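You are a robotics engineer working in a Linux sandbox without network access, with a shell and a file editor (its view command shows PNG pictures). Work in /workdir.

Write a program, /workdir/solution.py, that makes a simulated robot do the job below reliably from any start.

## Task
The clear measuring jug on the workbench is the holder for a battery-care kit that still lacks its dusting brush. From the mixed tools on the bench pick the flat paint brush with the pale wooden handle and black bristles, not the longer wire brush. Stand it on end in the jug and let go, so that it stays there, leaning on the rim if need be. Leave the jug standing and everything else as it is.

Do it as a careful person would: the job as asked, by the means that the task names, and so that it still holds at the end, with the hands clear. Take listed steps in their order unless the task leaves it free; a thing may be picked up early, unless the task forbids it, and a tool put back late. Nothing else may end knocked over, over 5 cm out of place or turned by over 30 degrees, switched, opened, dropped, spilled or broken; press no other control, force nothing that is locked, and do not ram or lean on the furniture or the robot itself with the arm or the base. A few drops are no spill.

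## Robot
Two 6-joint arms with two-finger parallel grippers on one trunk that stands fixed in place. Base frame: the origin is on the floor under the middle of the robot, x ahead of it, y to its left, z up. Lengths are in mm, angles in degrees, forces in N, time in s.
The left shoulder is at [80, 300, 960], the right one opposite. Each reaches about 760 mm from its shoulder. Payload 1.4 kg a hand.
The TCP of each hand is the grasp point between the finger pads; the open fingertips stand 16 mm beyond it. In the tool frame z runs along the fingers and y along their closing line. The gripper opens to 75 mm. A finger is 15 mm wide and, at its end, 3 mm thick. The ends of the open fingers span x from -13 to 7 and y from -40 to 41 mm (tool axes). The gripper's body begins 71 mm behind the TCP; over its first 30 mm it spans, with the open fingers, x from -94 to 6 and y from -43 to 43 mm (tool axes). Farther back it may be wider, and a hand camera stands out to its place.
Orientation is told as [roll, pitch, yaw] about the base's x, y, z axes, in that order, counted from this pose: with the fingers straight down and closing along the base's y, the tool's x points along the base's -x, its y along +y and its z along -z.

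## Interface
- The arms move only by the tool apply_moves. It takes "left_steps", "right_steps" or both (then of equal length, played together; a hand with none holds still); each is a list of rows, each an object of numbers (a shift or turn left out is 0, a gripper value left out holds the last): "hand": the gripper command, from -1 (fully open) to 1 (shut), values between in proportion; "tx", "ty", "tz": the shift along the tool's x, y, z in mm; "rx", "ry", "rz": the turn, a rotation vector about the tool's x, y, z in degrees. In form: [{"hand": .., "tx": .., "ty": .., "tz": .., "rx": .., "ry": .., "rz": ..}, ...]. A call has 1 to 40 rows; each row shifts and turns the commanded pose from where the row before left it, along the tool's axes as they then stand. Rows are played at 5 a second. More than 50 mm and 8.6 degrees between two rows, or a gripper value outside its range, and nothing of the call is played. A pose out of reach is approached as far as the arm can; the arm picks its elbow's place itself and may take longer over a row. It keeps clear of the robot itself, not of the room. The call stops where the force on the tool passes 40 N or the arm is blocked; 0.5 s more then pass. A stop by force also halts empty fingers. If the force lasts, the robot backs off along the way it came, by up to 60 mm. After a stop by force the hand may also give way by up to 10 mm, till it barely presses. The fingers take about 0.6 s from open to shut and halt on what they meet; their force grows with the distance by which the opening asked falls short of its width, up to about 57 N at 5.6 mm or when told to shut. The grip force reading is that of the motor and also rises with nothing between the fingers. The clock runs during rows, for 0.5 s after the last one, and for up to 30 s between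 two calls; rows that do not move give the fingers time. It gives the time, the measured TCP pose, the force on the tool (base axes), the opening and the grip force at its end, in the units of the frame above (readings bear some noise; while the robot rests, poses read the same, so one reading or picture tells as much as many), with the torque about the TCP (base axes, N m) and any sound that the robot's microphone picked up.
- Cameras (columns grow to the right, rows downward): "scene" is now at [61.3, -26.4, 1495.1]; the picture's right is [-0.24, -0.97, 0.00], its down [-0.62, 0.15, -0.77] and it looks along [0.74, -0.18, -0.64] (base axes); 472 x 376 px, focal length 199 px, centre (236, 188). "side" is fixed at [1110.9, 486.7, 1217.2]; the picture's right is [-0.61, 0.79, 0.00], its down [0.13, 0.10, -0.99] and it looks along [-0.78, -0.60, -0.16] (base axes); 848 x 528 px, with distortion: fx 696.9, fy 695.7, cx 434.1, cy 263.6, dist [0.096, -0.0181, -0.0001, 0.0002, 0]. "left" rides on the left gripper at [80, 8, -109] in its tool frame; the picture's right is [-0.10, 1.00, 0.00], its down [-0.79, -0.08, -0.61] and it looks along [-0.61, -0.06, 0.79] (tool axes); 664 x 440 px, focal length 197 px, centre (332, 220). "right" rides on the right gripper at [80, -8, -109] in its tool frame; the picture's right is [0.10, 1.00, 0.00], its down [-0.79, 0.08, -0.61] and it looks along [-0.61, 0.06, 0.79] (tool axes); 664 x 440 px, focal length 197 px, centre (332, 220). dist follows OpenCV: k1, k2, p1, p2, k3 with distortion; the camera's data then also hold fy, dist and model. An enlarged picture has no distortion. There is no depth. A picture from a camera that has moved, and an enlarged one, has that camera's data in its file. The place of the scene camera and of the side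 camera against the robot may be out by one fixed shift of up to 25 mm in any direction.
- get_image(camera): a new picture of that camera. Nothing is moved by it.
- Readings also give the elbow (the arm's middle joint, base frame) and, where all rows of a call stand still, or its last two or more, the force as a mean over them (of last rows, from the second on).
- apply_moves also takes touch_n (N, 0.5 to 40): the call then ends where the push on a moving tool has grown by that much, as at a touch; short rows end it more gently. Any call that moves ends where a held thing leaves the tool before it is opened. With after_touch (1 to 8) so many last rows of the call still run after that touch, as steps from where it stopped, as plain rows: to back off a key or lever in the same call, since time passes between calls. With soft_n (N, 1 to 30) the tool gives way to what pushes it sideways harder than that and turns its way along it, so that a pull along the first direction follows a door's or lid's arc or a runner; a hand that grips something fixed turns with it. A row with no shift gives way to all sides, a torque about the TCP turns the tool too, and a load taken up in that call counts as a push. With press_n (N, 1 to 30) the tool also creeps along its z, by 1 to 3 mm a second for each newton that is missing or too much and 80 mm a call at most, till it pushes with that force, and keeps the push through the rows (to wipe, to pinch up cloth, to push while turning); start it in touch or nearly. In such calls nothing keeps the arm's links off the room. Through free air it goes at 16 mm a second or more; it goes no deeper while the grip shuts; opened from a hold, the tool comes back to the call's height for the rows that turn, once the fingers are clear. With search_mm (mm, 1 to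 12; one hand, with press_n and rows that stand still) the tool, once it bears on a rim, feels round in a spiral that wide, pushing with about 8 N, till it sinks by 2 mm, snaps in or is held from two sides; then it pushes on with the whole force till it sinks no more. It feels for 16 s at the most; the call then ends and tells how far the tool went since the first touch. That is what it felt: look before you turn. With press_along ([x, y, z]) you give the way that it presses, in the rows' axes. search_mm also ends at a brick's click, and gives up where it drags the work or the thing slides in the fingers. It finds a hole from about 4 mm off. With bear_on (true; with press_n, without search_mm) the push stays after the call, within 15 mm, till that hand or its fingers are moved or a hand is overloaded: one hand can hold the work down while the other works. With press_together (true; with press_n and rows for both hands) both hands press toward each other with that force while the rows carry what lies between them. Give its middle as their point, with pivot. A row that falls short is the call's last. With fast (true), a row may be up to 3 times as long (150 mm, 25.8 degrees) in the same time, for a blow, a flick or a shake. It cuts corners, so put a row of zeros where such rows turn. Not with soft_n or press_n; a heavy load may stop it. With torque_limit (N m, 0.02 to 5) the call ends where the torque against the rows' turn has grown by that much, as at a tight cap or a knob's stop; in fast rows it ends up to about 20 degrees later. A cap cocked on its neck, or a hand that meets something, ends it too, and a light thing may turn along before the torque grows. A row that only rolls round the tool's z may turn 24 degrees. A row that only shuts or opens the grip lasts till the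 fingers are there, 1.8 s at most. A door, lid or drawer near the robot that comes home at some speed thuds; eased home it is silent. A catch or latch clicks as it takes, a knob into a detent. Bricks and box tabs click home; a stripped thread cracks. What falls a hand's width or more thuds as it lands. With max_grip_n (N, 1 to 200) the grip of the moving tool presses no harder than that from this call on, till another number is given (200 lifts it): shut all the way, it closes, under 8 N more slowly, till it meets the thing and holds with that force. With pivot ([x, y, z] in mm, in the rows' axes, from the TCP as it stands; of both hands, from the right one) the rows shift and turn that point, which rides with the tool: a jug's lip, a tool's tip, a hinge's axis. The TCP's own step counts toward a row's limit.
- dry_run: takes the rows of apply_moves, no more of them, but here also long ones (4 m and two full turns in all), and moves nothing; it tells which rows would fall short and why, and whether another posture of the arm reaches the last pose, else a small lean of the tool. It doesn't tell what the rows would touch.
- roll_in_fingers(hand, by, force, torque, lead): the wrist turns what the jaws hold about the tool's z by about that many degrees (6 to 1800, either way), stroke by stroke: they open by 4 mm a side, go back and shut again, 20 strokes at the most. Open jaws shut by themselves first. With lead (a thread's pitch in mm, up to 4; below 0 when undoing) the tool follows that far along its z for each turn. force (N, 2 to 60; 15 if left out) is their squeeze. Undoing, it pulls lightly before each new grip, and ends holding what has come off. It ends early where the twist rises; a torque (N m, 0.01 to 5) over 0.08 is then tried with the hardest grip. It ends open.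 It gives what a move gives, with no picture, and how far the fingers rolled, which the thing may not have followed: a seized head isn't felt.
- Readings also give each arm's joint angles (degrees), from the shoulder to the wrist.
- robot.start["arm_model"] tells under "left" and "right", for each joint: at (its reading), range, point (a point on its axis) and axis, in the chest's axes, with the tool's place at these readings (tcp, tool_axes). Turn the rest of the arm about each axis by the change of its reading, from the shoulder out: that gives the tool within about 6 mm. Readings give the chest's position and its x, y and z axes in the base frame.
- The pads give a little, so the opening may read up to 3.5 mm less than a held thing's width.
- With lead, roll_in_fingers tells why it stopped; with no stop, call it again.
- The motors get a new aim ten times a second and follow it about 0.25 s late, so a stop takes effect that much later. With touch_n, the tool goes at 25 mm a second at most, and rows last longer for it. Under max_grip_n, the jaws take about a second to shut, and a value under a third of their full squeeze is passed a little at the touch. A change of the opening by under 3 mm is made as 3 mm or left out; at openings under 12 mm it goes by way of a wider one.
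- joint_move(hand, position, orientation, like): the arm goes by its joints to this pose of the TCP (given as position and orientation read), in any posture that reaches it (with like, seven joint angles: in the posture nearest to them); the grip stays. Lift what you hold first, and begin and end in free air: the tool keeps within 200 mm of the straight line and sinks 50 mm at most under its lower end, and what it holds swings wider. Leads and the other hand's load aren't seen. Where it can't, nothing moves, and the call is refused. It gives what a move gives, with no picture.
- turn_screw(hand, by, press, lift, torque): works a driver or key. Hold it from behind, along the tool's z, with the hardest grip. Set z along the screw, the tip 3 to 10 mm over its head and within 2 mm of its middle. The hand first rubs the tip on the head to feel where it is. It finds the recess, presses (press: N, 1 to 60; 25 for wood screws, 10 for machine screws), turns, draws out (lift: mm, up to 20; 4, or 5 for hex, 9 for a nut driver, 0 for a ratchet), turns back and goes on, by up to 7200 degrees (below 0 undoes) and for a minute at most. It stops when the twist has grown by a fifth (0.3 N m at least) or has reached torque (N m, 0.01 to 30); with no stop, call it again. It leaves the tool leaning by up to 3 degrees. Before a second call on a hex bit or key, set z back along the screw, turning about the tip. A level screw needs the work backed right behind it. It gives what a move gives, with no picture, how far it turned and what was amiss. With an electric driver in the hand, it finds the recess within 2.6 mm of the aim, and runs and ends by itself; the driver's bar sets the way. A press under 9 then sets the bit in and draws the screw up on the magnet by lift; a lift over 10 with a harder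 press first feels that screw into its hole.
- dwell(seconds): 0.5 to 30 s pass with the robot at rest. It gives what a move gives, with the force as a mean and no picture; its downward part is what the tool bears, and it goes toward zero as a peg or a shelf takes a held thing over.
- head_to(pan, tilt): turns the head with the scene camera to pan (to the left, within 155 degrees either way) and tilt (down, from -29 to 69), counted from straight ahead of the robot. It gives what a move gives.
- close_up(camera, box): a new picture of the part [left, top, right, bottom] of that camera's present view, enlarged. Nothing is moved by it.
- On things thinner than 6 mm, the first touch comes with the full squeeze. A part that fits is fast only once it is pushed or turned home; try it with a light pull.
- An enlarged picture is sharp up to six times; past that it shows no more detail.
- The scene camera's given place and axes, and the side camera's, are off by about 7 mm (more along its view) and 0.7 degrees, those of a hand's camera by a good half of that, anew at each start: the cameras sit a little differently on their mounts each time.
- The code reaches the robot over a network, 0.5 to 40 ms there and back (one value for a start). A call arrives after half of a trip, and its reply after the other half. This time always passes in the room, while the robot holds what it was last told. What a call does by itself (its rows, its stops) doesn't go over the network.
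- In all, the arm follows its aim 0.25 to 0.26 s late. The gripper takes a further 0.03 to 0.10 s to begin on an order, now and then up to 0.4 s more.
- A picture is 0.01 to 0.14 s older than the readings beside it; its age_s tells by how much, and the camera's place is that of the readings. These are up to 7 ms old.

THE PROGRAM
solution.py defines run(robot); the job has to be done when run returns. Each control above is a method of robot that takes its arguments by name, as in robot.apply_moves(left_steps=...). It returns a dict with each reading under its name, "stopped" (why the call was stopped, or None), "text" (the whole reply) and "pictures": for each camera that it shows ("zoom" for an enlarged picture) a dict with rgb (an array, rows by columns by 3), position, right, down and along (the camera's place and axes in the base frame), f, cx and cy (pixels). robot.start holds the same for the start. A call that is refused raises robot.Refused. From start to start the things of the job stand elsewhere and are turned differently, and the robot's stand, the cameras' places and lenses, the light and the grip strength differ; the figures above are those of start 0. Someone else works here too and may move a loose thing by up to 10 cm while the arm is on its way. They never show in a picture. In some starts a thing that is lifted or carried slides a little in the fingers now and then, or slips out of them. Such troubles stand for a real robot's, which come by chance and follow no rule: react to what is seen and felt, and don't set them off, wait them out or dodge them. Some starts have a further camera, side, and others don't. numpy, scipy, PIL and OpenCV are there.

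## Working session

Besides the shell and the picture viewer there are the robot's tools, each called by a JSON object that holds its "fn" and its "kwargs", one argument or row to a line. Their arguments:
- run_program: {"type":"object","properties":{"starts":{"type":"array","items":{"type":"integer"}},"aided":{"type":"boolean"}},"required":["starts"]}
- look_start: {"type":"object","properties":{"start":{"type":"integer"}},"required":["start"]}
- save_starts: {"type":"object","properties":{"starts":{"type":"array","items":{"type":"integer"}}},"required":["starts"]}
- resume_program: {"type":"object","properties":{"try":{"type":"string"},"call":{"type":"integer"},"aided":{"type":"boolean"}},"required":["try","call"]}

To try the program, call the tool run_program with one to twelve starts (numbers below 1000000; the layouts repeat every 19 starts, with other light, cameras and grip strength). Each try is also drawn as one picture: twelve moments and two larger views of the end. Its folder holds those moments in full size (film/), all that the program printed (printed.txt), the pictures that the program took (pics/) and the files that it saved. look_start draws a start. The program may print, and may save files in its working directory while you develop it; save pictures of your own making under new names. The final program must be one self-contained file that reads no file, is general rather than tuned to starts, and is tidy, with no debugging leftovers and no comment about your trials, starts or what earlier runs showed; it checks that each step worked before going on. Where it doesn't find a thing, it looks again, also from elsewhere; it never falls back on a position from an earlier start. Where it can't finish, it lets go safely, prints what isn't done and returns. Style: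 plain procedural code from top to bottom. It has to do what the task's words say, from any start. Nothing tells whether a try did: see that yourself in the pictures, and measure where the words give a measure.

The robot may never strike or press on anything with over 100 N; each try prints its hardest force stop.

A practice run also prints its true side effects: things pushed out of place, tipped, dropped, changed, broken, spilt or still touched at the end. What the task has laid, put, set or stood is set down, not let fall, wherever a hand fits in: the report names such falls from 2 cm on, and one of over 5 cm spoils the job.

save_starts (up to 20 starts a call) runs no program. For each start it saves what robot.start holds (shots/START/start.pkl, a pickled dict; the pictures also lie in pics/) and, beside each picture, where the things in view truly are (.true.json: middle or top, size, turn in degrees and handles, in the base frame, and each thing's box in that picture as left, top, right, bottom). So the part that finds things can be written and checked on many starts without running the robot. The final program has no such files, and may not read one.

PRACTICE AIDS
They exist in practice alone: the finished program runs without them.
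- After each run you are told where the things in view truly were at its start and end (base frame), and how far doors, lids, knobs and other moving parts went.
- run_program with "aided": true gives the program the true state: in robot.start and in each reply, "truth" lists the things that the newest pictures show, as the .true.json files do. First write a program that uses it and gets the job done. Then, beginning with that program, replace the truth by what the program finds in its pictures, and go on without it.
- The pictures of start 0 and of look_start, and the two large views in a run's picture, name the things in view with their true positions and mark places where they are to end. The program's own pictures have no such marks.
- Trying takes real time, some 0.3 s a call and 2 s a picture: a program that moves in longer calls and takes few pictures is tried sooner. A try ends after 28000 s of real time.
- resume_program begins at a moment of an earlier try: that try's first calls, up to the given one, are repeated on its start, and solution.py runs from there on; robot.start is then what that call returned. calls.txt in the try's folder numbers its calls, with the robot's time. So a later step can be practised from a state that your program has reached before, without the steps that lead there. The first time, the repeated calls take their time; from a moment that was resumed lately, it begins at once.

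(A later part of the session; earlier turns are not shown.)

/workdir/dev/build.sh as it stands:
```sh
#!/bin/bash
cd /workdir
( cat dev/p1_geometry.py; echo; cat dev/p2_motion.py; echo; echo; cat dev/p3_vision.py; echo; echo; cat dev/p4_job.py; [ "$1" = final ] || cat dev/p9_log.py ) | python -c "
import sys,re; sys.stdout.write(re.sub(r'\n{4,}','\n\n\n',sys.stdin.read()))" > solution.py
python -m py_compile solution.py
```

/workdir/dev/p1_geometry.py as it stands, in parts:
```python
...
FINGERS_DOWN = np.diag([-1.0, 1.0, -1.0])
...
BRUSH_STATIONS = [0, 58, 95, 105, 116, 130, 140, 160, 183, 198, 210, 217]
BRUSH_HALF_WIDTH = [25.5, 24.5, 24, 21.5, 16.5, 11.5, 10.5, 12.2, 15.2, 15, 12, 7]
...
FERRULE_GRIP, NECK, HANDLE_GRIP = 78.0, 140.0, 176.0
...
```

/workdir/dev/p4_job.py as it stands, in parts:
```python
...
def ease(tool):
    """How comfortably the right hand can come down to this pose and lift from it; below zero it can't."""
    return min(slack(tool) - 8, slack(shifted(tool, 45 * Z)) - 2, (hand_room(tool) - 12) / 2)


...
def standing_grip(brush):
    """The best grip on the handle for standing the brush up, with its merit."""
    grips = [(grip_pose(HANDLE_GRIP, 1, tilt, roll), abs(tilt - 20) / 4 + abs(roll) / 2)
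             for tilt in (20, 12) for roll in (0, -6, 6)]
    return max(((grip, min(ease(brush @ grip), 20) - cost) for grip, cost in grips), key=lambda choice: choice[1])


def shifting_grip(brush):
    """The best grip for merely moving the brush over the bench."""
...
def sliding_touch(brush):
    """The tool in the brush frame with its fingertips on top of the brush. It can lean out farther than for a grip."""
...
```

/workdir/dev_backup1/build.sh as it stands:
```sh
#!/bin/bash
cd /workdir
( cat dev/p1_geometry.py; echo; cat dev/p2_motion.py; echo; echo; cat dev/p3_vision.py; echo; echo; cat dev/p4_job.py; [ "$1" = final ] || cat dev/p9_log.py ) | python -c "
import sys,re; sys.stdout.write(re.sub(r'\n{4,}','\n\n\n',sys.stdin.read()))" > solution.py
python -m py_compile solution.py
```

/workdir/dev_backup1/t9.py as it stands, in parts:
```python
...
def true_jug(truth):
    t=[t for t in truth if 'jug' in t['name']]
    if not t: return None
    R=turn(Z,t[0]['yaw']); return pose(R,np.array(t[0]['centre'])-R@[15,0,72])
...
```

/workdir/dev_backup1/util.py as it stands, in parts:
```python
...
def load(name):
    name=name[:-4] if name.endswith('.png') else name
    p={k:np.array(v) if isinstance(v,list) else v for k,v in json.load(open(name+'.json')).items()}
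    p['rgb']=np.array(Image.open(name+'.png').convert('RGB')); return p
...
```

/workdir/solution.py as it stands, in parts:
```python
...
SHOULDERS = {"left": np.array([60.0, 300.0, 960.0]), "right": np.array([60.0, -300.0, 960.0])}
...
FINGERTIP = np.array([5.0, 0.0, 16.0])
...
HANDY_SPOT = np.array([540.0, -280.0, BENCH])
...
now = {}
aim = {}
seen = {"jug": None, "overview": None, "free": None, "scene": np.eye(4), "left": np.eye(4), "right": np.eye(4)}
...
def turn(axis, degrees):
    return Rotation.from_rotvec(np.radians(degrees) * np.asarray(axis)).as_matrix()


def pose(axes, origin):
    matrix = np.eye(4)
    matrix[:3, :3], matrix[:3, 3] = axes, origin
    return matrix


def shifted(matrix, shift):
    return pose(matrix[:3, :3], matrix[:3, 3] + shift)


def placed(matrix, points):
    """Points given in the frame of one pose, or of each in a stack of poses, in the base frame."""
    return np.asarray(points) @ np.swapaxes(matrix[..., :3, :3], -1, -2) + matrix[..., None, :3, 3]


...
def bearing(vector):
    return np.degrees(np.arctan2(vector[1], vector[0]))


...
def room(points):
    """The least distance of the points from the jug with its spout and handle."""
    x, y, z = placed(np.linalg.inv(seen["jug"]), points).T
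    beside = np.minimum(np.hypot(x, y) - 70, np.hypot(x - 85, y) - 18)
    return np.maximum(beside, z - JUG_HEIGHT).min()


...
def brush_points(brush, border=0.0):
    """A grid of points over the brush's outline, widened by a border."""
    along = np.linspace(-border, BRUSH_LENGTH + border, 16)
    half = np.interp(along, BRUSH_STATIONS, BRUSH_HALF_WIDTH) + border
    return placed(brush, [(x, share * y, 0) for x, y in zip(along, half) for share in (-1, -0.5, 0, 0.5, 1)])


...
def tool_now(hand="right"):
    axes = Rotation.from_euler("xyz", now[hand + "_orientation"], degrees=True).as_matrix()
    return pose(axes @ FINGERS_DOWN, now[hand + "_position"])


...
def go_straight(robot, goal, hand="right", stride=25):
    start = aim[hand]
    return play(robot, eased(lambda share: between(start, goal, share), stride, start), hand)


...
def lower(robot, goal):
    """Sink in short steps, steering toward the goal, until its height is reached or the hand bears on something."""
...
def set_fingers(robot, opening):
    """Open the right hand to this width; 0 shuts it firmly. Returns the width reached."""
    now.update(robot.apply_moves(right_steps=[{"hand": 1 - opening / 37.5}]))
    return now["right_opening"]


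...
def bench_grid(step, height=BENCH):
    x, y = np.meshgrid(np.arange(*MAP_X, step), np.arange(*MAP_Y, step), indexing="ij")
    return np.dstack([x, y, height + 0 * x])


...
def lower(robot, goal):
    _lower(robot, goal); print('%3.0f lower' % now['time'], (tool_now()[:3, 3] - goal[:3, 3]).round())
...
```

{"fn": "run_program", "kwargs": {
  "starts": [2,3,6],
  "aided": true
}}

```text
start 2: the program ran to its end; ended at 238 s after 182 calls; force stops 0; side effects: none; picture: runs/021_start2/film.png
truly, at the start (base frame, mm): paint brush middle [529.0, -140.0, 828.0], turned -161.0 degrees; measuring jug middle [530.0, 35.0, 892.0], turned -90.0 degrees; cross screwdriver middle [420.0, 120.0, 835.0], turned -90.0 degrees; insulating tape middle [560.0, 200.0, 829.0], turned -90.0 degrees; wing nut of the left red link clamp middle [648.0, 220.0, 827.0], turned to 0.0 degrees (shut 0.0, open 180.0); right red link clamp middle [665.0, -311.0, 827.0], turned 90.0 degrees; insulating tape middle [530.0, 50.0, 833.0], turned -90.0 degrees; left red link clamp middle [665.0, 191.0, 827.0], turned -90.0 degrees; right bench drawer middle [591.0, -437.0, 701.0], slid to 0.0 (shut 0.0, open 360.0); middle bench drawer middle [591.0, 130.0, 701.0], slid to 0.0 (shut 0.0, open 360.0); black inverter clamp middle [690.0, -429.0, 827.0], turned -90.0 degrees; wing nut of the left black link clamp middle [718.0, 220.0, 827.0], turned to 0.0 degrees (shut 0.0, open 180.0); multimeter dial middle [735.0, 315.0, 861.0], turned to 0.0 degrees (shut -50.0, open 50.0); right black link clamp middle [735.0, -311.0, 827.0], turned 90.0 degrees; left black link clamp middle [735.0, 191.0, 827.0], turned -90.0 degrees; multimeter middle [766.0, 315.0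, 837.0], turned -90.0 degrees
truly, at the end (base frame, mm): paint brush middle [660.0, 31.0, 833.0], turned -80.0 degrees; measuring jug middle [530.0, 35.0, 892.0], turned -90.0 degrees; wing nut of the black inverter clamp middle [673.0, -399.0, 827.0], turned to 0.0 degrees (shut 0.0, open 180.0); black inverter clamp middle [690.0, -429.0, 827.0], turned -90.0 degrees; right red link clamp middle [665.0, -311.0, 827.0], turned 90.0 degrees; wing nut of the right red link clamp middle [682.0, -341.0, 828.0], turned to 0.0 degrees (shut 0.0, open 180.0); insulating tape middle [560.0, 200.0, 829.0], turned -90.0 degrees; right bench drawer middle [591.0, -437.0, 701.0], slid to 0.0 (shut 0.0, open 360.0); cross screwdriver middle [420.0, 120.0, 835.0], turned -90.0 degrees; wing nut of the left red link clamp middle [648.0, 220.0, 827.0], turned to 0.0 degrees (shut 0.0, open 180.0); multimeter dial middle [735.0, 315.0, 861.0], turned to 0.0 degrees (shut -50.0, open 50.0); right black link clamp middle [735.0, -311.0, 827.0], turned 90.0 degrees; left red link clamp middle [665.0, 191.0, 827.0], turned -90.0 degrees; multimeter middle [766.0, 315.0, 837.0], turned -90.0 degrees
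truly, parts that move: wing nut of the left red link clamp turns from 0 (shut) to 180 (open) degrees: 0 at the start, 0 to 0 on the way, 0 at the end; right bench drawer slides from 0 (shut) to 360 (open) mm: 0 at the start, 0 to 0 on the way, 0 at the end; middle bench drawer slides from 0 (shut) to 360 (open) mm: 0 at the start, 0 to 0 on the way, 0 at the end; wing nut of the left black link clamp turns from 0 (shut) to 180 (open) degrees: 0 at the start, 0 to 0 on the way, 0 at the end; multimeter dial turns from -50 (shut) to 50 (open) degrees: 0 at the start, 0 to 0 on the way, 0 at the end; wing nut of the black inverter clamp turns from 0 (shut) to 180 (open) degrees: 0 at the start, 0 to 0 on the way, 0 at the end; wing nut of the right red link clamp turns from 0 (shut) to 180 (open) degrees: -0 at the start, -0 to -0 on the way, 0 at the end; wing nut of the right black link clamp turns from 0 (shut) to 180 (open) degrees: -0 at the start, -0 to -0 on the way, -0 at the end
BLIND; head saw [ 547. -126.] 18
 20 stands 0.50 d[ 3 -2  6 12  1  3] foot[18. 13. 28.] ax[-13. -26.] J76/61 TRUE foot[-219. -118.    8.] ax[ 55. -17.]
 30 hands saw (array([ 542., -136.]), 17) 65/73
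 30 pick [ 542. -136.] 17 s 78 z [33.  0.] ease 14 61/65/73
 34 from_hand 0.75 d[-15   6   7   1  -1  -1]
 37 from_hand 0.67 d[-10  56   0   1   0   0]
   picked False 75.0
 51 slide [503. -71.] 19 s 60 lean 40 ease 21
 60 from_hand 0.72 d[-12  -6   9   3   0  -3]
 62 from_hand 0.64 d[ 1 -2 -2  1  1  0]
 71 lower [ 4.  2. 17.]
 84 pick [ 547. -151.] 23 s 78 z [10.  0.] ease 14 64/75/77
 92 from_hand 0.76 d[ 7 -6  3  0 -2 -3]
 95 from_hand 0.72 d[-1 -2  3  0  1  0]
102 lower [ 1.  0. 17.]
   picked True 50.1
120 lower [ 1. -0. 27.]
140 pick [ 453. -302.] 93 s 176 z [-20.   0.] ease 19 65/75/72
146 from_hand 0.72 d[-4  1 10  0  1 -2]
149 from_hand 0.70 d[-1  3 -1  0  1  0]
158 lower [ 1.  1. 15.]
   picked True 30.0
DROP at 0.55 [ 551. -157. 1161.]
release  TRUE foot[  43. -191.   18.] ax[26. 51.]
218 stands 0.50 d[ 0 -4  5  0  0  4] foot[15. -3. 24.] ax[-12. -21.] J75/67 TRUE foot[  43. -191.   18.] ax[26. 51.]
238 hands saw None 46/54
Not done: the paint brush is seen neither on the bench nor standing in the jug.

start 3: the program ran to its end; ended at 568 s after 488 calls; force stops 0; side effects: none; picture: runs/021_start3/film.png
truly, at the start (base frame, mm): paint brush middle [595.0, -251.0, 828.0], turned -18.0 degrees; measuring jug middle [630.0, 85.0, 892.0], turned -90.0 degrees; cross screwdriver middle [520.0, 170.0, 835.0], turned -90.0 degrees; insulating tape middle [660.0, 250.0, 829.0], turned -90.0 degrees; insulating tape middle [630.0, 100.0, 833.0], turned -90.0 degrees; wing nut of the left red link clamp middle [748.0, 270.0, 827.0], turned to 0.0 degrees (shut 0.0, open 180.0); right bench drawer middle [691.0, -387.0, 701.0], slid to 0.0 (shut 0.0, open 360.0); middle bench drawer middle [691.0, 180.0, 701.0], slid to 0.0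 (shut 0.0, open 360.0); right red link clamp middle [765.0, -261.0, 827.0], turned 90.0 degrees; left red link clamp middle [765.0, 241.0, 827.0], turned -90.0 degrees; wing nut of the black inverter clamp middle [773.0, -349.0, 827.0], turned to 0.0 degrees (shut 0.0, open 180.0); wing nut of the right red link clamp middle [782.0, -291.0, 828.0], turned to -0.0 degrees (shut 0.0, open 180.0); black inverter clamp middle [790.0, -379.0, 827.0], turned -90.0 degrees; wing nut of the left black link clamp middle [818.0, 270.0, 827.0], turned to 0.0 degrees (shut 0.0, open 180.0); right black link clamp middle [835.0, -261.0, 827.0], turned 90.0 degrees; multimeter dial middle [835.0, 365.0, 861.0], turned to 0.0 degrees (shut -50.0, open 50.0)
truly, at the end (base frame, mm): paint brush middle [594.0, 74.0, 949.0], turned 37.0 degrees; measuring jug middle [630.0, 85.0, 892.0], turned -90.0 degrees; cross screwdriver middle [520.0, 170.0, 835.0], turned -90.0 degrees; insulating tape middle [660.0, 250.0, 829.0], turned -90.0 degrees; wing nut of the black inverter clamp middle [773.0, -349.0, 827.0], turned to 0.0 degrees (shut 0.0, open 180.0); right bench drawer middle [691.0, -387.0, 701.0], slid to 0.0 (shut 0.0, open 360.0); black inverter clamp middle [790.0, -379.0, 827.0], turned -90.0 degrees; wing nut of the left red link clamp middle [748.0, 270.0, 827.0], turned to 0.0 degrees (shut 0.0, open 180.0)
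truly, parts that move: wing nut of the left red link clamp turns from 0 (shut) to 180 (open) degrees: 0 at the start, 0 to 0 on the way, 0 at the end; right bench drawer slides from 0 (shut) to 360 (open) mm: 0 at the start, 0 to 0 on the way, 0 at the end; middle bench drawer slides from 0 (shut) to 360 (open) mm: 0 at the start, 0 to 0 on the way, 0 at the end; wing nut of the black inverter clamp turns from 0 (shut) to 180 (open) degrees: 0 at the start, 0 to 0 on the way, 0 at the end; wing nut of the right red link clamp turns from 0 (shut) to 180 (open) degrees: -0 at the start, -0 to -0 on the way, -0 at the end; wing nut of the left black link clamp turns from 0 (shut) to 180 (open) degrees: 0 at the start, 0 to 0 on the way, 0 at the end; multimeter dial turns from -50 (shut) to 50 (open) degrees: 0 at the start, 0 to 0 on the way, 0 at the end; wing nut of the right black link clamp turns from 0 (shut) to 180 (open) degrees: -0 at the start, -0 to -0 on the way, -0 at the end
8
152 from_hand 0.71 d[ 1 -8  4 -2  0  3]
156 from_hand 0.72 d[-2 -2  1  0  0 -1]
171 lower [10.  2. 16.]
The right hand stopped short: it can't get there
The right hand stopped short: it can't get there
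184 slide [ 671. -133.] 103 s 80 lean 45 ease 26
193 from_hand 0.74 d[0 0 2 1 0 3]
196 from_hand 0.69 d[ 2 -1  2  0  0  0]
208 lower [11.  2. 16.]
222 slide [ 670. -140.] 105 s 80 lean 45 ease 27
231 from_hand 0.75 d[-1  1  3 -2 -1  2]
235 from_hand 0.69 d[ 2 -3  1  0  1  1]
247 lower [ 7.  2. 17.]
260 slide [ 668. -142.] 105 s 80 lean 45 ease 29
269 from_hand 0.75 d[ 0 -2  3 -4 -1  2]
271 from_hand 0.70 d[ 1 -1  1  0  0  0]
282 lower [11.  2. 16.]
296 slide [ 667. -143.] 105 s 80 lean 45 ease 29
304 from_hand 0.73 d[ 0 -1  1  2  0  3]
307 from_hand 0.69 d[ 1  3  2  0  1 -2]
316 lower [ 6.  1. 17.]
330 slide [ 666. -144.] 106 s 80 lean 45 ease 30
338 from_hand 0.73 d[0 1 3 0 0 3]
341 from_hand 0.71 d[ 2  0  2  0  1 -1]
The right hand stopped short: it can't get there
353 lower [11.  2. 15.]
366 slide [ 665. -144.] 106 s 80 lean 45 ease 31
374 from_hand 0.74 d[ 1  0  3 -2 -1  3]
377 from_hand 0.72 d[ 0 -2 -1  0  0  2]
385 lower [ 6.  1. 21.]
400 slide [ 595. -202.] 103 s 80 lean 25 ease 21
407 from_hand 0.73 d[ 0  1  3 -4 -1  3]
411 from_hand 0.74 d[ 0 -1  0  0  0  0]
418 lower [-1.  0. 18.]
430 pick [ 549. -242.] 94 s 78 z [ 0. -5.] ease 18 62/78/73
439 from_hand 0.67 d[-3  5  4  0  0  2]
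442 from_hand 0.65 d[ 0  1 -1  0  0  1]
451 lower [-0. -0. 18.]
   picked True 50.2
466 lower [ 0. -1. 26.]
The right hand stopped short: it can't get there
486 pick [ 543. -269.] 102 s 176 z [-20.  -6.] ease 19 62/79/72
493 from_hand 0.74 d[1 2 6 0 1 2]
495 from_hand 0.70 d[ 1 -1  0  0  0  0]
504 lower [-1.  0. 21.]
   picked True 30.2
520 in_hand 0.66 d[-1  5 -1  0  5  4]
521 over_jug 0.68 d[-6  0 -4 -1 -2 -1] foot[-21.  -9. 193.] ax[-10.   3.] J75/64 TRUE foot[-23.  -9. 193.] ax[-11.   3.]
526 over_jug 0.66 d[-1  5  4  0 -2  1] foot[-17.   2. 162.] ax[-14.   2.] J68/62 TRUE foot[-18.   3. 163.] ax[-13.   0.]
530 over_jug 0.66 d[ 0 -4 -1  0  0 -1] foot[-10.  -1. 166.] ax[-14.  -1.] J72/63 TRUE foot[-11.   0. 167.] ax[-14.  -1.]
534 over_jug 0.63 d[-1  0  0  1  1  0] foot[-16.   3. 108.] ax[-12.  -1.] J72/61 TRUE foot[-16.   1. 110.] ax[-12.  -0.]
546 lower [ 0.  0. -0.]
release  TRUE foot[-14.   0.  24.] ax[-13.  -0.]
560 stands 0.77 d[  4  -3  -2 -30  -2  -1] foot[-11.   2.  29.] ax[-17.  -2.] J74/61 TRUE foot[-13.   0.  24.] ax[-16.  -0.]
The brush stands in the jug.

start 6: the program ran to its end; ended at 611 s after 518 calls; force stops 0; side effects: red link right was pushed out of place; picture: runs/021_start6/film.png
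truly, at the start (base frame, mm): paint brush middle [505.0, -90.0, 828.0], turned 159.0 degrees; measuring jug middle [530.0, 85.0, 892.0], turned -90.0 degrees; cross screwdriver middle [420.0, 170.0, 835.0], turned -90.0 degrees; insulating tape middle [560.0, 250.0, 829.0], turned -90.0 degrees; insulating tape middle [530.0, 100.0, 833.0], turned -90.0 degrees; wing nut of the left red link clamp middle [648.0, 270.0, 827.0], turned to 0.0 degrees (shut 0.0, open 180.0); right red link clamp middle [665.0, -261.0, 827.0], turned 90.0 degrees; left red link clamp middle [665.0, 241.0, 827.0], turned -90.0 degrees; right bench drawer middle [591.0, -387.0, 701.0], slid to 0.0 (shut 0.0, open 360.0); wing nut of the black inverter clamp middle [673.0, -349.0, 827.0], turned to 0.0 degrees (shut 0.0, open 180.0); wing nut of the right red link clamp middle [682.0, -291.0, 828.0], turned to -0.0 degrees (shut 0.0, open 180.0); middle bench drawer middle [591.0, 180.0, 701.0], slid to 0.0 (shut 0.0, open 360.0); black inverter clamp middle [690.0, -379.0, 827.0], turned -90.0 degrees; multimeter dial middle [735.0, 365.0, 861.0], turned to 0.0 degrees (shut -50.0, open 50.0); right black link clamp middle [735.0, -261.0, 827.0], turned 90.0 degrees; left black link clamp middle [735.0, 241.0, 827.0], turned -90.0 degrees
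truly, at the end (base frame, mm): paint brush middle [674.0, -269.0, 828.0], turned 120.0 degrees; measuring jug middle [530.0, 85.0, 892.0], turned -90.0 degrees; wing nut of the right red link clamp middle [581.0, -293.0, 828.0], turned to 0.0 degrees (shut 0.0, open 180.0); insulating tape middle [560.0, 250.0, 829.0], turned -90.0 degrees; cross screwdriver middle [420.0, 170.0, 835.0], turned -90.0 degrees; right red link clamp middle [572.0, -260.0, 827.0], turned 76.0 degrees; wing nut of the black inverter clamp middle [673.0, -350.0, 827.0], turned to 0.0 degrees (shut 0.0, open 180.0); black inverter clamp middle [690.0, -379.0, 827.0], turned -90.0 degrees; right bench drawer middle [591.0, -387.0, 701.0], slid to 0.0 (shut 0.0, open 360.0); multimeter dial middle [735.0, 365.0, 861.0], turned to 0.0 degrees (shut -50.0, open 50.0); left red link clamp middle [667.0, 229.0, 827.0], turned -94.0 degrees; insulating tape middle [530.0, 100.0, 833.0], turned -90.0 degrees; multimeter middle [766.0, 365.0, 837.0], turned -90.0 degrees; right black link clamp middle [735.0, -261.0, 827.0], turned 89.0 degrees; wing nut of the right black link clamp middle [752.0, -291.0, 828.0], turned to 0.0 degrees (shut 0.0, open 180.0); spanner middle [706.0, -685.0, 823.0], turned -25.0 degrees
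truly, parts that move: wing nut of the left red link clamp turns from 0 (shut) to 180 (open) degrees: 0 at the start, 0 to 0 on the way, 0 at the end; right bench drawer slides from 0 (shut) to 360 (open) mm: 0 at the start, 0 to 0 on the way, 0 at the end; wing nut of the black inverter clamp turns from 0 (shut) to 180 (open) degrees: 0 at the start, 0 to 0 on the way, 0 at the end; wing nut of the right red link clamp turns from 0 (shut) to 180 (open) degrees: -0 at the start, -0 to -0 on the way, 0 at the end; middle bench drawer slides from 0 (shut) to 360 (open) mm: 0 at the start, 0 to 0 on the way, 0 at the end; multimeter dial turns from -50 (shut) to 50 (open) degrees: 0 at the start, 0 to 0 on the way, 0 at the end; wing nut of the right black link clamp turns from 0 (shut) to 180 (open) degrees: -0 at the start, -0 to -0 on the way, 0 at the end; wing nut of the left black link clamp turns from 0 (shut) to 180 (open) degrees: 0 at the start, 0 to 0 on the way, 0 at the end
0 0 2 0 1]
 50 lower [ 7.  3. 21.]
 70 pick [ 507. -106.] -20 s 78 z [5. 0.] ease 9 66/82/76
 78 from_hand 0.78 d[-10  22  -4   1   2  -1]
 83 from_hand 0.75 d[ 4 -4 -2  0  1  0]
 90 lower [-0.  0. 26.]
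   picked True 50.2
108 lower [ 1. -1. 26.]
126 pick [ 455. -263.] -89 s 176 z [-20.   0.] ease 20 67/81/73
130 from_hand 0.65 d[ 3  5  7  0  3 -3]
134 from_hand 0.67 d[ 5  1 -3  0  1  0]
143 lower [ 1. -0. 23.]
   picked True 29.9
DROP at 0.55 [ 567. -153. 1175.]
release  TRUE foot[ -41. -281.   26.] ax[ -9. -57.]
176 slide [ 762. -235.] -60 s 35 lean 50 ease 9
185 from_hand 0.73 d[-13 -17  11   3   5   4]
188 from_hand 0.68 d[ 0  2  1 -1  0 -1]
203 lower [8. 2. 9.]
217 slide [ 741. -236.] -56 s 60 lean 50 ease 22
226 from_hand 0.73 d[-3  4 10  1  5  3]
231 from_hand 0.70 d[ 3  1  2 -1  1  1]
245 lower [ 6.  1. 13.]
258 slide [ 745. -231.] -42 s 60 lean 50 ease 26
266 from_hand 0.74 d[2 3 9 2 5 2]
272 from_hand 0.69 d[ 5 -1  3  0  1  1]
The right hand stopped short: it can't get there
286 lower [10.  1. 14.]
304 slide [ 751. -226.] -32 s 60 lean 50 ease 26
312 from_hand 0.64 d[ 3 -5  9  3  6  3]
318 from_hand 0.69 d[ 4 -5  2  1  1  2]
328 lower [ 8.  1. 18.]
366 stands 0.49 d[ 5  5 -2 -1  1  2] foot[ 0. -2. 28.] ax[-10. -22.] J81/68 TRUE foot[-102. -281.   21.] ax[ 22. -53.]
375 hands saw (array([ 733., -209.]), -27) 48/68
375 slide [ 733. -209.] -27 s 80 lean 50 ease 26
379 from_hand 0.65 d[  7 -14   8   5   2   2]
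383 from_hand 0.68 d[ 3 -4  1  1 -1  1]
392 lower [ 6.  1. 20.]
411 slide [ 734. -245.] -39 s 80 lean 50 ease 26
419 from_hand 0.70 d[-11  17   7   7   1  -1]
422 from_hand 0.70 d[ 4 -1  0  1  0  0]
430 lower [ 6.  1. 21.]
443 slide [ 732. -222.] -43 s 80 lean 50 ease 25
452 from_hand 0.71 d[ 2 -1  5  6  1 -1]
456 from_hand 0.72 d[ 4  0  0 -1 -1  0]
463 lower [ 7.  1. 23.]
476 slide [ 727. -224.] -41 s 80 lean 50 ease 28
485 from_hand 0.73 d[ 2  3  4  4  0 -1]
489 from_hand 0.69 d[ 3 -2  1  0  0  0]
496 lower [ 2.  1. 23.]
509 slide [ 727. -223.] -41 s 80 lean 50 ease 28
517 from_hand 0.73 d[-1 -1  4  4  0 -1]
520 from_hand 0.69 d[ 3 -1  0  0  0  0]
530 lower [ 9.  1. 22.]
543 slide [ 717. -227.] -44 s 80 lean 45 ease 20
551 from_hand 0.71 d[-1 -2  4  4 -1 -2]
556 from_hand 0.70 d[ 5  3  2  0 -3  0]
559 from_hand 0.75 d[ 0 -4 -4  0 -1 -2]
567 lower [ 3.  1. 22.]
580 slide [ 702. -232.] -47 s 80 lean 45 ease 29
588 from_hand 0.76 d[ 5  4 -2  1 -5 -3]
592 from_hand 0.76 d[ 4 -1  0  0  0  0]
599 lower [ 4.  3. 23.]
Not done: every attempt failed.
```

```bash
cd /workdir; head -c 1500 runs/021_start3/printed.txt; echo; echo ....; grep -n "" runs/021_start3/calls.txt | sed -n '150,175p' | cut -c1-260; ls runs/021_start3 runs/021_start3/film; cat dev/t22.py
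```

```text
BLIND; head saw [ 599. -265.] 163
 20 stands 0.49 d[-2 -5  2  1  0 -1] foot[ 3. -0. 20.] ax[ -1. -22.] J78/64 TRUE foot[-164. -355.    8.] ax[-34.  46.]
 30 hands saw (array([ 594., -244.]), 163) 55/69
 30 pick [ 594. -244.] 163 s 78 z [-29.   0.] ease 23 64/55/69
 34 from_hand 0.73 d[ 5  4 12  1 -4  1]
 38 from_hand 0.66 d[-2 -3 -2  0  0 -1]
 50 lower [-1.  0. 13.]
   picked True 50.0
 67 lower [ 1. -1. 28.]
 92 pick [ 562. -370.] 104 s 176 z [-20.   0.] ease 17 62/78/70
 98 from_hand 0.72 d[18  2  7  1 -2  2]
101 from_hand 0.75 d[ 1 -1  1  0  2  0]
110 lower [ 0. -0. 15.]
   picked True 30.2
DROP at 0.45 [ 619. -136. 1107.]
release  TRUE foot[ -89. -306.    8.] ax[18. 54.]
143 slide [694. -94.] 107 s 80 lean 50 ease 18
152 from_hand 0.71 d[ 1 -8  4 -2  0  3]
156 from_hand 0.72 d[-2 -2  1  0  0 -1]
171 lower [10.  2. 16.]
The right hand stopped short: it can't get there
The right hand stopped short: it can't get there
184 slide [ 671. -133.] 103 s 80 lean 45 ease 26
193 from_hand 0.74 d[0 0 2 1 0 3]
196 from_hand 0.69 d[ 2 -1  2  0  0  0]
208 lower [11.  2. 16.]
222 slide [ 670. -140.] 105 s 80 lean 45 ease 27
231 from_hand 0.75 d[-1  1  3 -2 -1  2]
235 from_hand 0.69 d[ 2 -3  1  0  1  1]
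247 lower [ 7.  2. 17.]
260 slide [ 668. -142.] 105 s 80 lean 45 ease 29
269 from_hand 0.75 d[ 0 -2  3 -4 -1  2]
271 from_hand 0.70 d[ 1 -1  1  0  0  0]
282 lower [11.  2. 16.]
296 slide [ 667. -143.] 105 s 80 lean 45 ease 29
304 from_hand 0.73 d[ 0 -1  1  2  0  3]
307 from_hand 0.69 d[ 1  
....
150:150 186.7 s close_up
151:151 192.7 s apply_moves
152:152 192.7 s get_image
153:153 194.8 s apply_moves
154:154 195.5 s apply_moves
155:155 196.2 s apply_moves
156:156 196.2 s get_image
157:157 197.7 s apply_moves
158:158 198.4 s apply_moves
159:159 199.1 s apply_moves
160:160 199.8 s apply_moves
161:161 200.5 s apply_moves
162:162 201.2 s apply_moves
163:163 202.0 s apply_moves
164:164 202.7 s apply_moves
165:165 203.4 s apply_moves
166:166 204.1 s apply_moves
167:167 204.8 s apply_moves
168:168 205.5 s apply_moves
169:169 206.2 s apply_moves
170:170 207.0 s apply_moves
171:171 207.7 s apply_moves
172:172 208.4 s apply_moves
173:173 212.9 s apply_moves
174:174 214.4 s apply_moves
175:175 215.6 s apply_moves
runs/021_start3:
calls.txt
film
film.png
log.pkl
pics
printed.txt
solution.py

runs/021_start3/film:
00_0s.png
01_55s.png
02_120s.png
03_171s.png
04_251s.png
05_298s.png
06_366s.png
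07_402s.png
08_476s.png
09_504s.png
10_530s.png
11_568s.png
__name__='lib'
exec(open('dev/t9.py').read()); exec(open('dev/p4_job.py').read())
import json
rng=np.random.default_rng(1); G=bench_grid(3); from collections import Counter; C=Counter()
def decide(B):
    if standing_grip(B)[1]>=2: return 'stand',0,0
    g=shifting_grip(B); r=sliding_touch(B)
    if ease(B@g)<min(ease(B@r),6): return ('rake' if ease(B@r)>=-4 else 'rakeOUT'),ease(B@g),ease(B@r)
    return ('OUT' if ease(B@g)<-4 else 'shift'),ease(B@g),ease(B@r)
for s in range(19):
    T=json.load(open(glob.glob(f'shots/{s}/**/*scene.true.json',recursive=True)[0])); T=T if isinstance(T,list) else T.get('things',T)
    seen['jug']=J=true_jug(T); jx,jy=J[:2,3]; b=[t for t in T if t['name']=='paint brush'][0]; c0=np.array(b['centre']); h=bearing(np.array(b['handles'][0])-c0)
    seen['free']=np.maximum(np.minimum(np.minimum(G[...,0]-(jx-150),jx+135-G[...,0]),np.hypot(G[...,0]-jx,G[...,1]-jy+20)-80),0)
    mk=lambda c:pose(turn(Z,h),[*c[:2],828.5])@pose(np.eye(3),-110*X)
    d0=decide(mk(c0)); out=[]
    for a in range(0,360,30):
      for r in (60,100):
        c=c0+r*turn(Z,a)@X; B=mk(c); P=brush_points(B)
        if P[:,0].min()<jx-165 or P[:,0].max()>jx+135 or room(P)<-5: continue
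        d=decide(B); C[d[0]]+=1
        if 'OUT' in d[0] or d[0]=='rake' and d[2]<6 or d[0]=='shift' and d[1]<6: out.append('%s(%d,%d e%.0f r%.0f)'%(d[0],*c[:2],d[1],d[2]))
    print(s,round(h),d0[0],'%.0f'%d0[1],*out)
print(C)
```

```bash
cd /workdir; dev/build.sh final; cat >> solution.py <<'EOF'


np.set_printoptions(precision=1, suppress=True, linewidth=200)
def run(robot):
    now.update(robot.start); aim.update({hand: tool_now(hand) for hand in SHOULDERS})
    def tell(tag):
        r = robot.get_image(camera='right'); b = [t for t in r['truth'] if t['name'] == 'paint brush']
        print(tag, 'tcp', tool_now()[:3, 3], 'aim', aim['right'][:3, 3], 'ori', now['right_orientation'], 'F', now['right_force'], b and b[0]['centre'], np.array(now['right_joint angles']))
    tell('start')
    tool = shifted(tool_now(), -28 * Z)
    pull = (HANDY_SPOT - tool[:3, 3]) * [1, 1, 0]; pull *= min(1, 100 / np.linalg.norm(pull))
    set_fingers(robot, 16)
    lower(robot, shifted(tool, -20 * Z)); tell('down')
    for i in range(5):
        go_straight(robot, shifted(aim['right'], (pull - 6 * Z) / 5), stride=8); tell('pull')
EOF
python -m py_compile solution.py
```

```text
(no output)
```

{"fn": "resume_program", "kwargs": {
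  "try": "021_start3",
  "call": 156,
  "aided": true
}}

```text
start 3: the program ran to its end; ended at 213 s after 26 calls; force stops 0; side effects: none; picture: runs/022_start3/film.png
truly, at the start (base frame, mm): paint brush middle [595.0, -251.0, 828.0], turned -18.0 degrees; measuring jug middle [630.0, 85.0, 892.0], turned -90.0 degrees; cross screwdriver middle [520.0, 170.0, 835.0], turned -90.0 degrees; insulating tape middle [660.0, 250.0, 829.0], turned -90.0 degrees; insulating tape middle [630.0, 100.0, 833.0], turned -90.0 degrees; wing nut of the left red link clamp middle [748.0, 270.0, 827.0], turned to 0.0 degrees (shut 0.0, open 180.0); right bench drawer middle [691.0, -387.0, 701.0], slid to 0.0 (shut 0.0, open 360.0); middle bench drawer middle [691.0, 180.0, 701.0], slid to 0.0 (shut 0.0, open 360.0); right red link clamp middle [765.0, -261.0, 827.0], turned 90.0 degrees; left red link clamp middle [765.0, 241.0, 827.0], turned -90.0 degrees; wing nut of the black inverter clamp middle [773.0, -349.0, 827.0], turned to 0.0 degrees (shut 0.0, open 180.0); wing nut of the right red link clamp middle [782.0, -291.0, 828.0], turned to -0.0 degrees (shut 0.0, open 180.0); black inverter clamp middle [790.0, -379.0, 827.0], turned -90.0 degrees; wing nut of the left black link clamp middle [818.0, 270.0, 827.0], turned to 0.0 degrees (shut 0.0, open 180.0); right black link clamp middle [835.0, -261.0, 827.0], turned 90.0 degrees; multimeter dial middle [835.0, 365.0, 861.0], turned to 0.0 degrees (shut -50.0, open 50.0)
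truly, at the end (base frame, mm): paint brush middle [665.0, -149.0, 828.0], turned -77.0 degrees; measuring jug middle [630.0, 85.0, 892.0], turned -90.0 degrees; right red link clamp middle [765.0, -261.0, 827.0], turned 90.0 degrees; wing nut of the right red link clamp middle [782.0, -291.0, 828.0], turned to -0.0 degrees (shut 0.0, open 180.0); wing nut of the black inverter clamp middle [773.0, -349.0, 827.0], turned to 0.0 degrees (shut 0.0, open 180.0); right bench drawer middle [691.0, -387.0, 701.0], slid to 0.0 (shut 0.0, open 360.0); right black link clamp middle [835.0, -261.0, 827.0], turned 90.0 degrees; black inverter clamp middle [790.0, -379.0, 827.0], turned -90.0 degrees; red link cable middle [773.0, -10.0, 826.0]; black link cable middle [843.0, -10.0, 826.0]; insulating tape middle [630.0, 100.0, 833.0], turned -90.0 degrees; red meter probe middle [929.0, -189.0, 828.0], turned -36.0 degrees; cross screwdriver middle [520.0, 170.0, 835.0], turned -90.0 degrees; insulating tape middle [660.0, 250.0, 829.0], turned -90.0 degrees; black meter clip middle [1010.0, -216.0, 827.0], turned 90.0 degrees; red inverter lead middle [1016.0, -363.0, 827.0]
truly, parts that move: wing nut of the left red link clamp turns from 0 (shut) to 180 (open) degrees: 0 at the start, 0 to 0 on the way, 0 at the end; right bench drawer slides from 0 (shut) to 360 (open) mm: 0 at the start, 0 to 0 on the way, 0 at the end; middle bench drawer slides from 0 (shut) to 360 (open) mm: 0 at the start, 0 to 0 on the way, 0 at the end; wing nut of the black inverter clamp turns from 0 (shut) to 180 (open) degrees: 0 at the start, 0 to 0 on the way, 0 at the end; wing nut of the right red link clamp turns from 0 (shut) to 180 (open) degrees: -0 at the start, -0 to -0 on the way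, -0 at the end; wing nut of the left black link clamp turns from 0 (shut) to 180 (open) degrees: 0 at the start, 0 to 0 on the way, 0 at the end; multimeter dial turns from -50 (shut) to 50 (open) degrees: 0 at the start, 0 to 0 on the way, 0 at the end
start tcp [ 671.  -166.1  880.1] aim [ 671.  -166.1  880.1] ori [-0.7, -45.5, 15.1] F [3.1, -0.2, -0.1] [671.0, -138.0, 828.0] [12.1 54.5  0.  57.  23.1 88.6 -2.1]
down tcp [ 675.7 -165.5  852.5] aim [ 666.5 -168.8  828.1] ori [-0.8, -48.4, 15.3] F [1.7, -0.1, 2.7] [671.0, -138.0, 828.0] [12.1 55.1  0.  63.8 12.7 88.4 -2.1]
pull tcp [ 667.6 -175.5  852.2] aim [ 651.4 -181.9  826.9] ori [-1.2, -50.2, 15.4] F [5.8, 1.4, 2.4] [671.0, -138.0, 829.0] [11.2 51.4  0.  72.1  6.4 87.9 -2.7]
pull tcp [ 652.7 -186.6  849.8] aim [ 636.3 -195.   825.7] ori [-0.9, -50.1, 15.5] F [5.6, 1.7, 1.4] [671.0, -138.0, 829.0] [10.2 47.8  0.  79.2  2.9 86.9 -3.4]
pull tcp [ 631.  -199.9  836.7] aim [ 621.2 -208.1  824.5] ori [-0.5, -48.2, 15.3] F [2.7, 0.7, 0.2] [665.0, -149.0, 828.0] [ 9.  45.   0.  86.3  0.5 85.8 -4.2]
pull tcp [ 618.  -212.7  836.4] aim [ 606.1 -221.3  823.3] ori [-0.4, -48.7, 15.5] F [5.9, 2.7, -0.1] [665.0, -149.0, 828.0] [ 7.7 42.   0.  92.2 -2.7 84.6 -5.1]
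pull tcp [ 605.5 -225.2  835.9] aim [ 591.  -234.4  822.1] ori [-0.6, -49.1, 15.6] F [6.3, 1.4, 0.9] [665.0, -149.0, 828.0] [ 6.4 39.3  0.  97.5 -5.6 83.7 -6.1]
```

```bash
cd /workdir; cat > dev/t23.py <<'EOF'
__name__='lib'
exec(open('dev/t9.py').read()); exec(open('dev/p4_job.py').read())
import json
G=bench_grid(3); from collections import Counter; C=Counter()
for s in range(19):
    T=json.load(open(glob.glob(f'shots/{s}/**/*scene.true.json',recursive=True)[0])); T=T if isinstance(T,list) else T.get('things',T)
    seen['jug']=J=true_jug(T); jx,jy=J[:2,3]; b=[t for t in T if t['name']=='paint brush'][0]; c0=np.array(b['centre']); h=bearing(np.array(b['handles'][0])-c0)
    seen['free']=np.maximum(np.minimum(np.minimum(G[...,0]-(jx-150),jx+135-G[...,0]),np.hypot(G[...,0]-jx,G[...,1]-jy+20)-80),0)
    mk=lambda c:pose(turn(Z,h),[*c[:2],828.5])@pose(np.eye(3),-110*X)
    out=[]
    for r,a in [(0,0)]+[(r,a) for a in range(0,360,30) for r in (60,95)]:
        c=c0+r*turn(Z,a)@X; B=mk(c); P=brush_points(B)
        if P[:,0].min()<jx-165 or P[:,0].max()>jx+135 or room(P)<-5: continue
        C['all']+=1
        if standing_grip(B)[1]>=2: continue
        g=shifting_grip(B); t=sliding_touch(B)
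        if ease(B@g)<min(ease(B@t),6):
            lean=round(np.degrees(np.arccos(-t[2,2]))); C[lean]+=1
            if lean>=40 or r==0: out.append('r%d(%d,%d L%d s%d e%.0f)'%(r,*c[:2],lean,placed(t,[FINGERTIP])[0,0],ease(B@g)))
    print(s,round(h),*out)
print(C)
EOF
time python dev/t23.py
python - <<'EOF'
s=open('/workdir/solution.py').read()
s=s.replace("tell('down')\n","tell('down')\n    go_straight(robot, shifted(aim['right'], -15 * Z)); tell('press')\n")
open('/workdir/solution.py','w').write(s)
EOF
```

```text
0 -11
1 172 r60(601,-67 L50 s79 e-4) r60(571,-59 L50 s105 e2) r95(571,-24 L50 s176 e-9)
2 19 r60(529,-80 L45 s60 e-5) r60(499,-88 L40 s60 e5)
3 162
4 -98 r95(672,-230 L45 s80 e-20) r95(659,-182 L45 s80 e-20) r95(659,-277 L40 s80 e-20)
5 49 r95(686,-113 L45 s79 e-20) r95(686,-278 L40 s80 e-20)
6 -21 r60(535,-38 L50 s34 e5) r60(505,-30 L50 s60 e-7)
7 2 r95(549,-27 L40 s80 e1) r95(502,-15 L40 s80 e2)
8 -13
9 -126
10 63
11 90 r95(656,-103 L40 s80 e-20) r95(643,-55 L45 s80 e-20)
12 20
13 98 r0(572,-137 L25 s80 e0) r95(667,-137 L45 s79 e-20) r95(654,-89 L45 s79 e-20) r95(654,-184 L40 s80 e-20)
14 125
15 54
16 67
17 163
18 -109 r95(654,-168 L45 s80 e-0)
Counter({'all': 288, 35: 13, 45: 8, 30: 8, 40: 7, 50: 5, 25: 2})
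real	0m34.671s
user	0m31.445s
sys	0m0.189s
```

{"fn": "resume_program", "kwargs": {
  "try": "021_start3",
  "call": 156,
  "aided": true
}}

```text
start 3: the program ran to its end; ended at 214 s after 28 calls; force stops 0; side effects: none; picture: runs/023_start3/film.png
truly, at the start (base frame, mm): paint brush middle [595.0, -251.0, 828.0], turned -18.0 degrees; measuring jug middle [630.0, 85.0, 892.0], turned -90.0 degrees; cross screwdriver middle [520.0, 170.0, 835.0], turned -90.0 degrees; insulating tape middle [660.0, 250.0, 829.0], turned -90.0 degrees; insulating tape middle [630.0, 100.0, 833.0], turned -90.0 degrees; wing nut of the left red link clamp middle [748.0, 270.0, 827.0], turned to 0.0 degrees (shut 0.0, open 180.0); right bench drawer middle [691.0, -387.0, 701.0], slid to 0.0 (shut 0.0, open 360.0); middle bench drawer middle [691.0, 180.0, 701.0], slid to 0.0 (shut 0.0, open 360.0); right red link clamp middle [765.0, -261.0, 827.0], turned 90.0 degrees; left red link clamp middle [765.0, 241.0, 827.0], turned -90.0 degrees; wing nut of the black inverter clamp middle [773.0, -349.0, 827.0], turned to 0.0 degrees (shut 0.0, open 180.0); wing nut of the right red link clamp middle [782.0, -291.0, 828.0], turned to -0.0 degrees (shut 0.0, open 180.0); black inverter clamp middle [790.0, -379.0, 827.0], turned -90.0 degrees; wing nut of the left black link clamp middle [818.0, 270.0, 827.0], turned to 0.0 degrees (shut 0.0, open 180.0); right black link clamp middle [835.0, -261.0, 827.0], turned 90.0 degrees; multimeter dial middle [835.0, 365.0, 861.0], turned to 0.0 degrees (shut -50.0, open 50.0)
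truly, at the end (base frame, mm): paint brush middle [671.0, -138.0, 828.0], turned -77.0 degrees; measuring jug middle [630.0, 85.0, 892.0], turned -90.0 degrees; right red link clamp middle [765.0, -261.0, 827.0], turned 90.0 degrees; wing nut of the right red link clamp middle [782.0, -291.0, 828.0], turned to -0.0 degrees (shut 0.0, open 180.0); wing nut of the black inverter clamp middle [773.0, -349.0, 827.0], turned to 0.0 degrees (shut 0.0, open 180.0); right black link clamp middle [835.0, -261.0, 827.0], turned 90.0 degrees; right bench drawer middle [691.0, -387.0, 701.0], slid to 0.0 (shut 0.0, open 360.0); black inverter clamp middle [790.0, -379.0, 827.0], turned -90.0 degrees; red link cable middle [773.0, -10.0, 826.0]; black link cable middle [843.0, -10.0, 826.0]; red meter probe middle [929.0, -189.0, 828.0], turned -36.0 degrees; insulating tape middle [630.0, 100.0, 833.0], turned -90.0 degrees; cross screwdriver middle [520.0, 170.0, 835.0], turned -90.0 degrees; insulating tape middle [660.0, 250.0, 829.0], turned -90.0 degrees; black meter clip middle [1010.0, -216.0, 827.0], turned 90.0 degrees; red inverter lead middle [1016.0, -363.0, 827.0]
truly, parts that move: wing nut of the left red link clamp turns from 0 (shut) to 180 (open) degrees: 0 at the start, 0 to 0 on the way, 0 at the end; right bench drawer slides from 0 (shut) to 360 (open) mm: 0 at the start, 0 to 0 on the way, 0 at the end; middle bench drawer slides from 0 (shut) to 360 (open) mm: 0 at the start, 0 to 0 on the way, 0 at the end; wing nut of the black inverter clamp turns from 0 (shut) to 180 (open) degrees: 0 at the start, 0 to 0 on the way, 0 at the end; wing nut of the right red link clamp turns from 0 (shut) to 180 (open) degrees: -0 at the start, -0 to -0 on the way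, -0 at the end; wing nut of the left black link clamp turns from 0 (shut) to 180 (open) degrees: 0 at the start, 0 to 0 on the way, 0 at the end; multimeter dial turns from -50 (shut) to 50 (open) degrees: 0 at the start, 0 to 0 on the way, 0 at the end
start tcp [ 670.9 -166.   880. ] aim [ 670.9 -166.   880. ] ori [-0.7, -45.5, 15.1] F [4.0, 0.8, 0.0] [671.0, -138.0, 828.0] [12.1 54.5  0.  57.  23.1 88.6 -2.1]
down tcp [ 676.6 -165.2  852.5] aim [ 666.1 -169.   828. ] ori [-0.8, -48.7, 15.3] F [4.5, 0.5, 2.6] [671.0, -138.0, 828.0] [12.1 55.1  0.  64.1 12.2 88.4 -2.1]
press tcp [ 683.1 -164.5  850.9] aim [ 666.1 -169.   813. ] ori [-1.0, -50.9, 15.4] F [-4.7, 0.0, 4.7] [671.0, -138.0, 828.0] [12.  55.5  0.  65.1  8.6 88.4 -2.1]
pull tcp [ 677.1 -172.9  851. ] aim [ 651.  -182.1  811.8] ori [-1.4, -52.9, 15.7] F [7.0, 1.5, 3.0] [671.0, -138.0, 828.0] [11.3 52.4  0.  72.2  2.5 87.9 -2.7]
pull tcp [ 663.3 -187.4  850.8] aim [ 635.9 -195.3  810.6] ori [-1.6, -53.0, 15.6] F [7.3, 1.4, 4.2] [671.0, -138.0, 828.0] [10.  48.7  0.  79.3 -1.1 87.1 -3.4]
pull tcp [ 639.7 -202.2  835.8] aim [ 620.9 -208.4  809.4] ori [-1.4, -50.8, 15.6] F [3.1, 1.4, 2.2] [671.0, -138.0, 828.0] [ 8.8 45.8  0.  86.9 -3.4 86.1 -4.3]
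pull tcp [ 630.3 -209.3  835.2] aim [ 605.8 -221.5  808.2] ori [-1.1, -51.9, 16.2] F [6.5, 1.8, 1.2] [671.0, -138.0, 828.0] [ 7.8 43.5  0.  92.2 -7.4 84.5 -5.2]
pull tcp [ 616.  -221.6  834.9] aim [ 590.7 -234.7  807. ] ori [-0.9, -52.4, 16.5] F [5.6, 1.5, 1.4] [671.0, -138.0, 828.0] [  6.4  40.6   0.   97.9 -10.6  83.   -6.2]
```

```bash
cd /workdir; cat > dev/t24.py <<'EOF'
__name__='lib'
exec(open('dev/t9.py').read()); exec(open('dev/p4_job.py').read())
import json,pickle
G=bench_grid(3); from collections import Counter; C=Counter(); cases=[]
def best(B,leans,hook):
    ch=[]
    side=-np.sign((HANDY_SPOT-B[:3,3])@B[:3,1])
    for station, yaw, lean in itertools.product((15,35, 60, 80, 105,140, HANDLE_GRIP,200), range(-75, 76, 15), leans):
        hw=np.interp(station,BRUSH_STATIONS,BRUSH_HALF_WIDTH)
        spot = placed(B, [(station, side*(hw+14), -6) if hook else (station,0,8)])[0]
        if hook and room(spot[None]) < 5: continue
        axes = turn(Z, bearing(spot - SHOULDERS["right"]) + yaw) @ turn(Y, -lean) @ FINGERS_DOWN
        tool = pose(axes, spot - axes @ FINGERTIP); e=ease(tool)
        ch.append((min(e,12)-lean/5-abs(yaw)/15-abs(station-80)/20,e,station,lean,yaw))
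    return 'e%.0f s%d L%d y%d'%max(ch)[1:] if ch else '-'
for s in range(19):
    T=json.load(open(glob.glob(f'shots/{s}/**/*scene.true.json',recursive=True)[0])); T=T if isinstance(T,list) else T.get('things',T)
    seen['jug']=J=true_jug(T); jx,jy=J[:2,3]; b=[t for t in T if t['name']=='paint brush'][0]; c0=np.array(b['centre']); h=bearing(np.array(b['handles'][0])-c0)
    seen['free']=np.maximum(np.minimum(np.minimum(G[...,0]-(jx-150),jx+135-G[...,0]),np.hypot(G[...,0]-jx,G[...,1]-jy+20)-80),0)
    mk=lambda c:pose(turn(Z,h),[*c[:2],828.5])@pose(np.eye(3),-110*X)
    for r,a in [(0,0)]+[(r,a) for a in range(0,360,30) for r in (60,95)]:
        c=c0+r*turn(Z,a)@X; B=mk(c); P=brush_points(B)
        if P[:,0].min()<jx-165 or P[:,0].max()>jx+135 or room(P)<-5: continue
        if standing_grip(B)[1]>=2: continue
        g=shifting_grip(B); t=sliding_touch(B)
        if ease(B@g)<min(ease(B@t),6):
            lean=round(np.degrees(np.arccos(-t[2,2]))); cases.append((s,J,B,seen['free']))
            if lean>=40: print(s,'h%d r%d (%d,%d) grip e%.0f'%(h,r,*c[:2],ease(B@g)),'| <=35:',best(B,range(0,36,5),0),'| <=40:',best(B,range(0,41,5),0),'| hook:',best(B,range(0,51,5),1))
pickle.dump(cases,open('dev/slide_cases.pkl','wb'))
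EOF
time python dev/t24.py
```

```text
1 h171 r60 (601,-67) grip e-4 | <=35: e13 s176 L35 y15 | <=40: e13 s176 L35 y15 | hook: e12 s176 L50 y0
1 h171 r60 (571,-59) grip e2 | <=35: e13 s200 L20 y15 | <=40: e13 s200 L20 y15 | hook: e16 s200 L35 y0
1 h171 r95 (571,-24) grip e-9 | <=35: e12 s200 L30 y0 | <=40: e12 s200 L30 y0 | hook: e12 s200 L40 y0
2 h18 r60 (529,-80) grip e-5 | <=35: e13 s15 L25 y0 | <=40: e13 s15 L25 y0 | hook: e15 s15 L30 y0
2 h18 r60 (499,-88) grip e5 | <=35: e14 s15 L5 y15 | <=40: e14 s15 L5 y15 | hook: e11 s15 L10 y0
4 h-98 r95 (672,-230) grip e-20 | <=35: e15 s176 L35 y0 | <=40: e16 s80 L40 y0 | hook: e24 s80 L50 y0
4 h-98 r95 (659,-182) grip e-20 | <=35: e16 s140 L35 y0 | <=40: e19 s80 L40 y0 | hook: e11 s80 L45 y0
4 h-98 r95 (659,-277) grip e-20 | <=35: e12 s80 L35 y0 | <=40: e12 s80 L35 y0 | hook: e22 s80 L45 y0
5 h49 r95 (686,-113) grip e-20 | <=35: e23 s35 L35 y0 | <=40: e13 s80 L40 y0 | hook: e16 s80 L45 y0
5 h49 r95 (686,-278) grip e-20 | <=35: e21 s60 L35 y0 | <=40: e28 s80 L40 y0 | hook: e26 s80 L45 y0
6 h-20 r60 (535,-38) grip e5 | <=35: e11 s15 L35 y0 | <=40: e16 s15 L40 y0 | hook: e11 s200 L45 y30
6 h-20 r60 (505,-30) grip e-7 | <=35: e14 s35 L35 y0 | <=40: e14 s35 L35 y0 | hook: e11 s35 L50 y0
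7 h1 r95 (549,-27) grip e1 | <=35: e14 s15 L20 y0 | <=40: e14 s15 L20 y0 | hook: e12 s15 L30 y0
7 h1 r95 (502,-15) grip e2 | <=35: e13 s15 L5 y0 | <=40: e13 s15 L5 y0 | hook: e16 s35 L25 y0
11 h90 r95 (656,-103) grip e-20 | <=35: e13 s15 L35 y0 | <=40: e20 s80 L40 y0 | hook: e12 s80 L45 y0
11 h90 r95 (643,-55) grip e-20 | <=35: e15 s15 L35 y0 | <=40: e19 s80 L40 y0 | hook: e26 s80 L50 y0
13 h98 r95 (667,-137) grip e-20 | <=35: e-20 s80 L0 y0 | <=40: e15 s80 L40 y0 | hook: e22 s80 L50 y0
13 h98 r95 (654,-89) grip e-20 | <=35: e-7 s15 L35 y0 | <=40: e16 s80 L40 y0 | hook: e23 s80 L50 y0
13 h98 r95 (654,-184) grip e-20 | <=35: e13 s80 L35 y0 | <=40: e13 s80 L35 y0 | hook: e23 s80 L45 y0
18 h-108 r95 (654,-168) grip e-0 | <=35: e22 s140 L35 y0 | <=40: e16 s80 L40 y0 | hook: e11 s80 L45 y0
real	0m37.136s
user	0m36.606s
sys	0m0.039s
```

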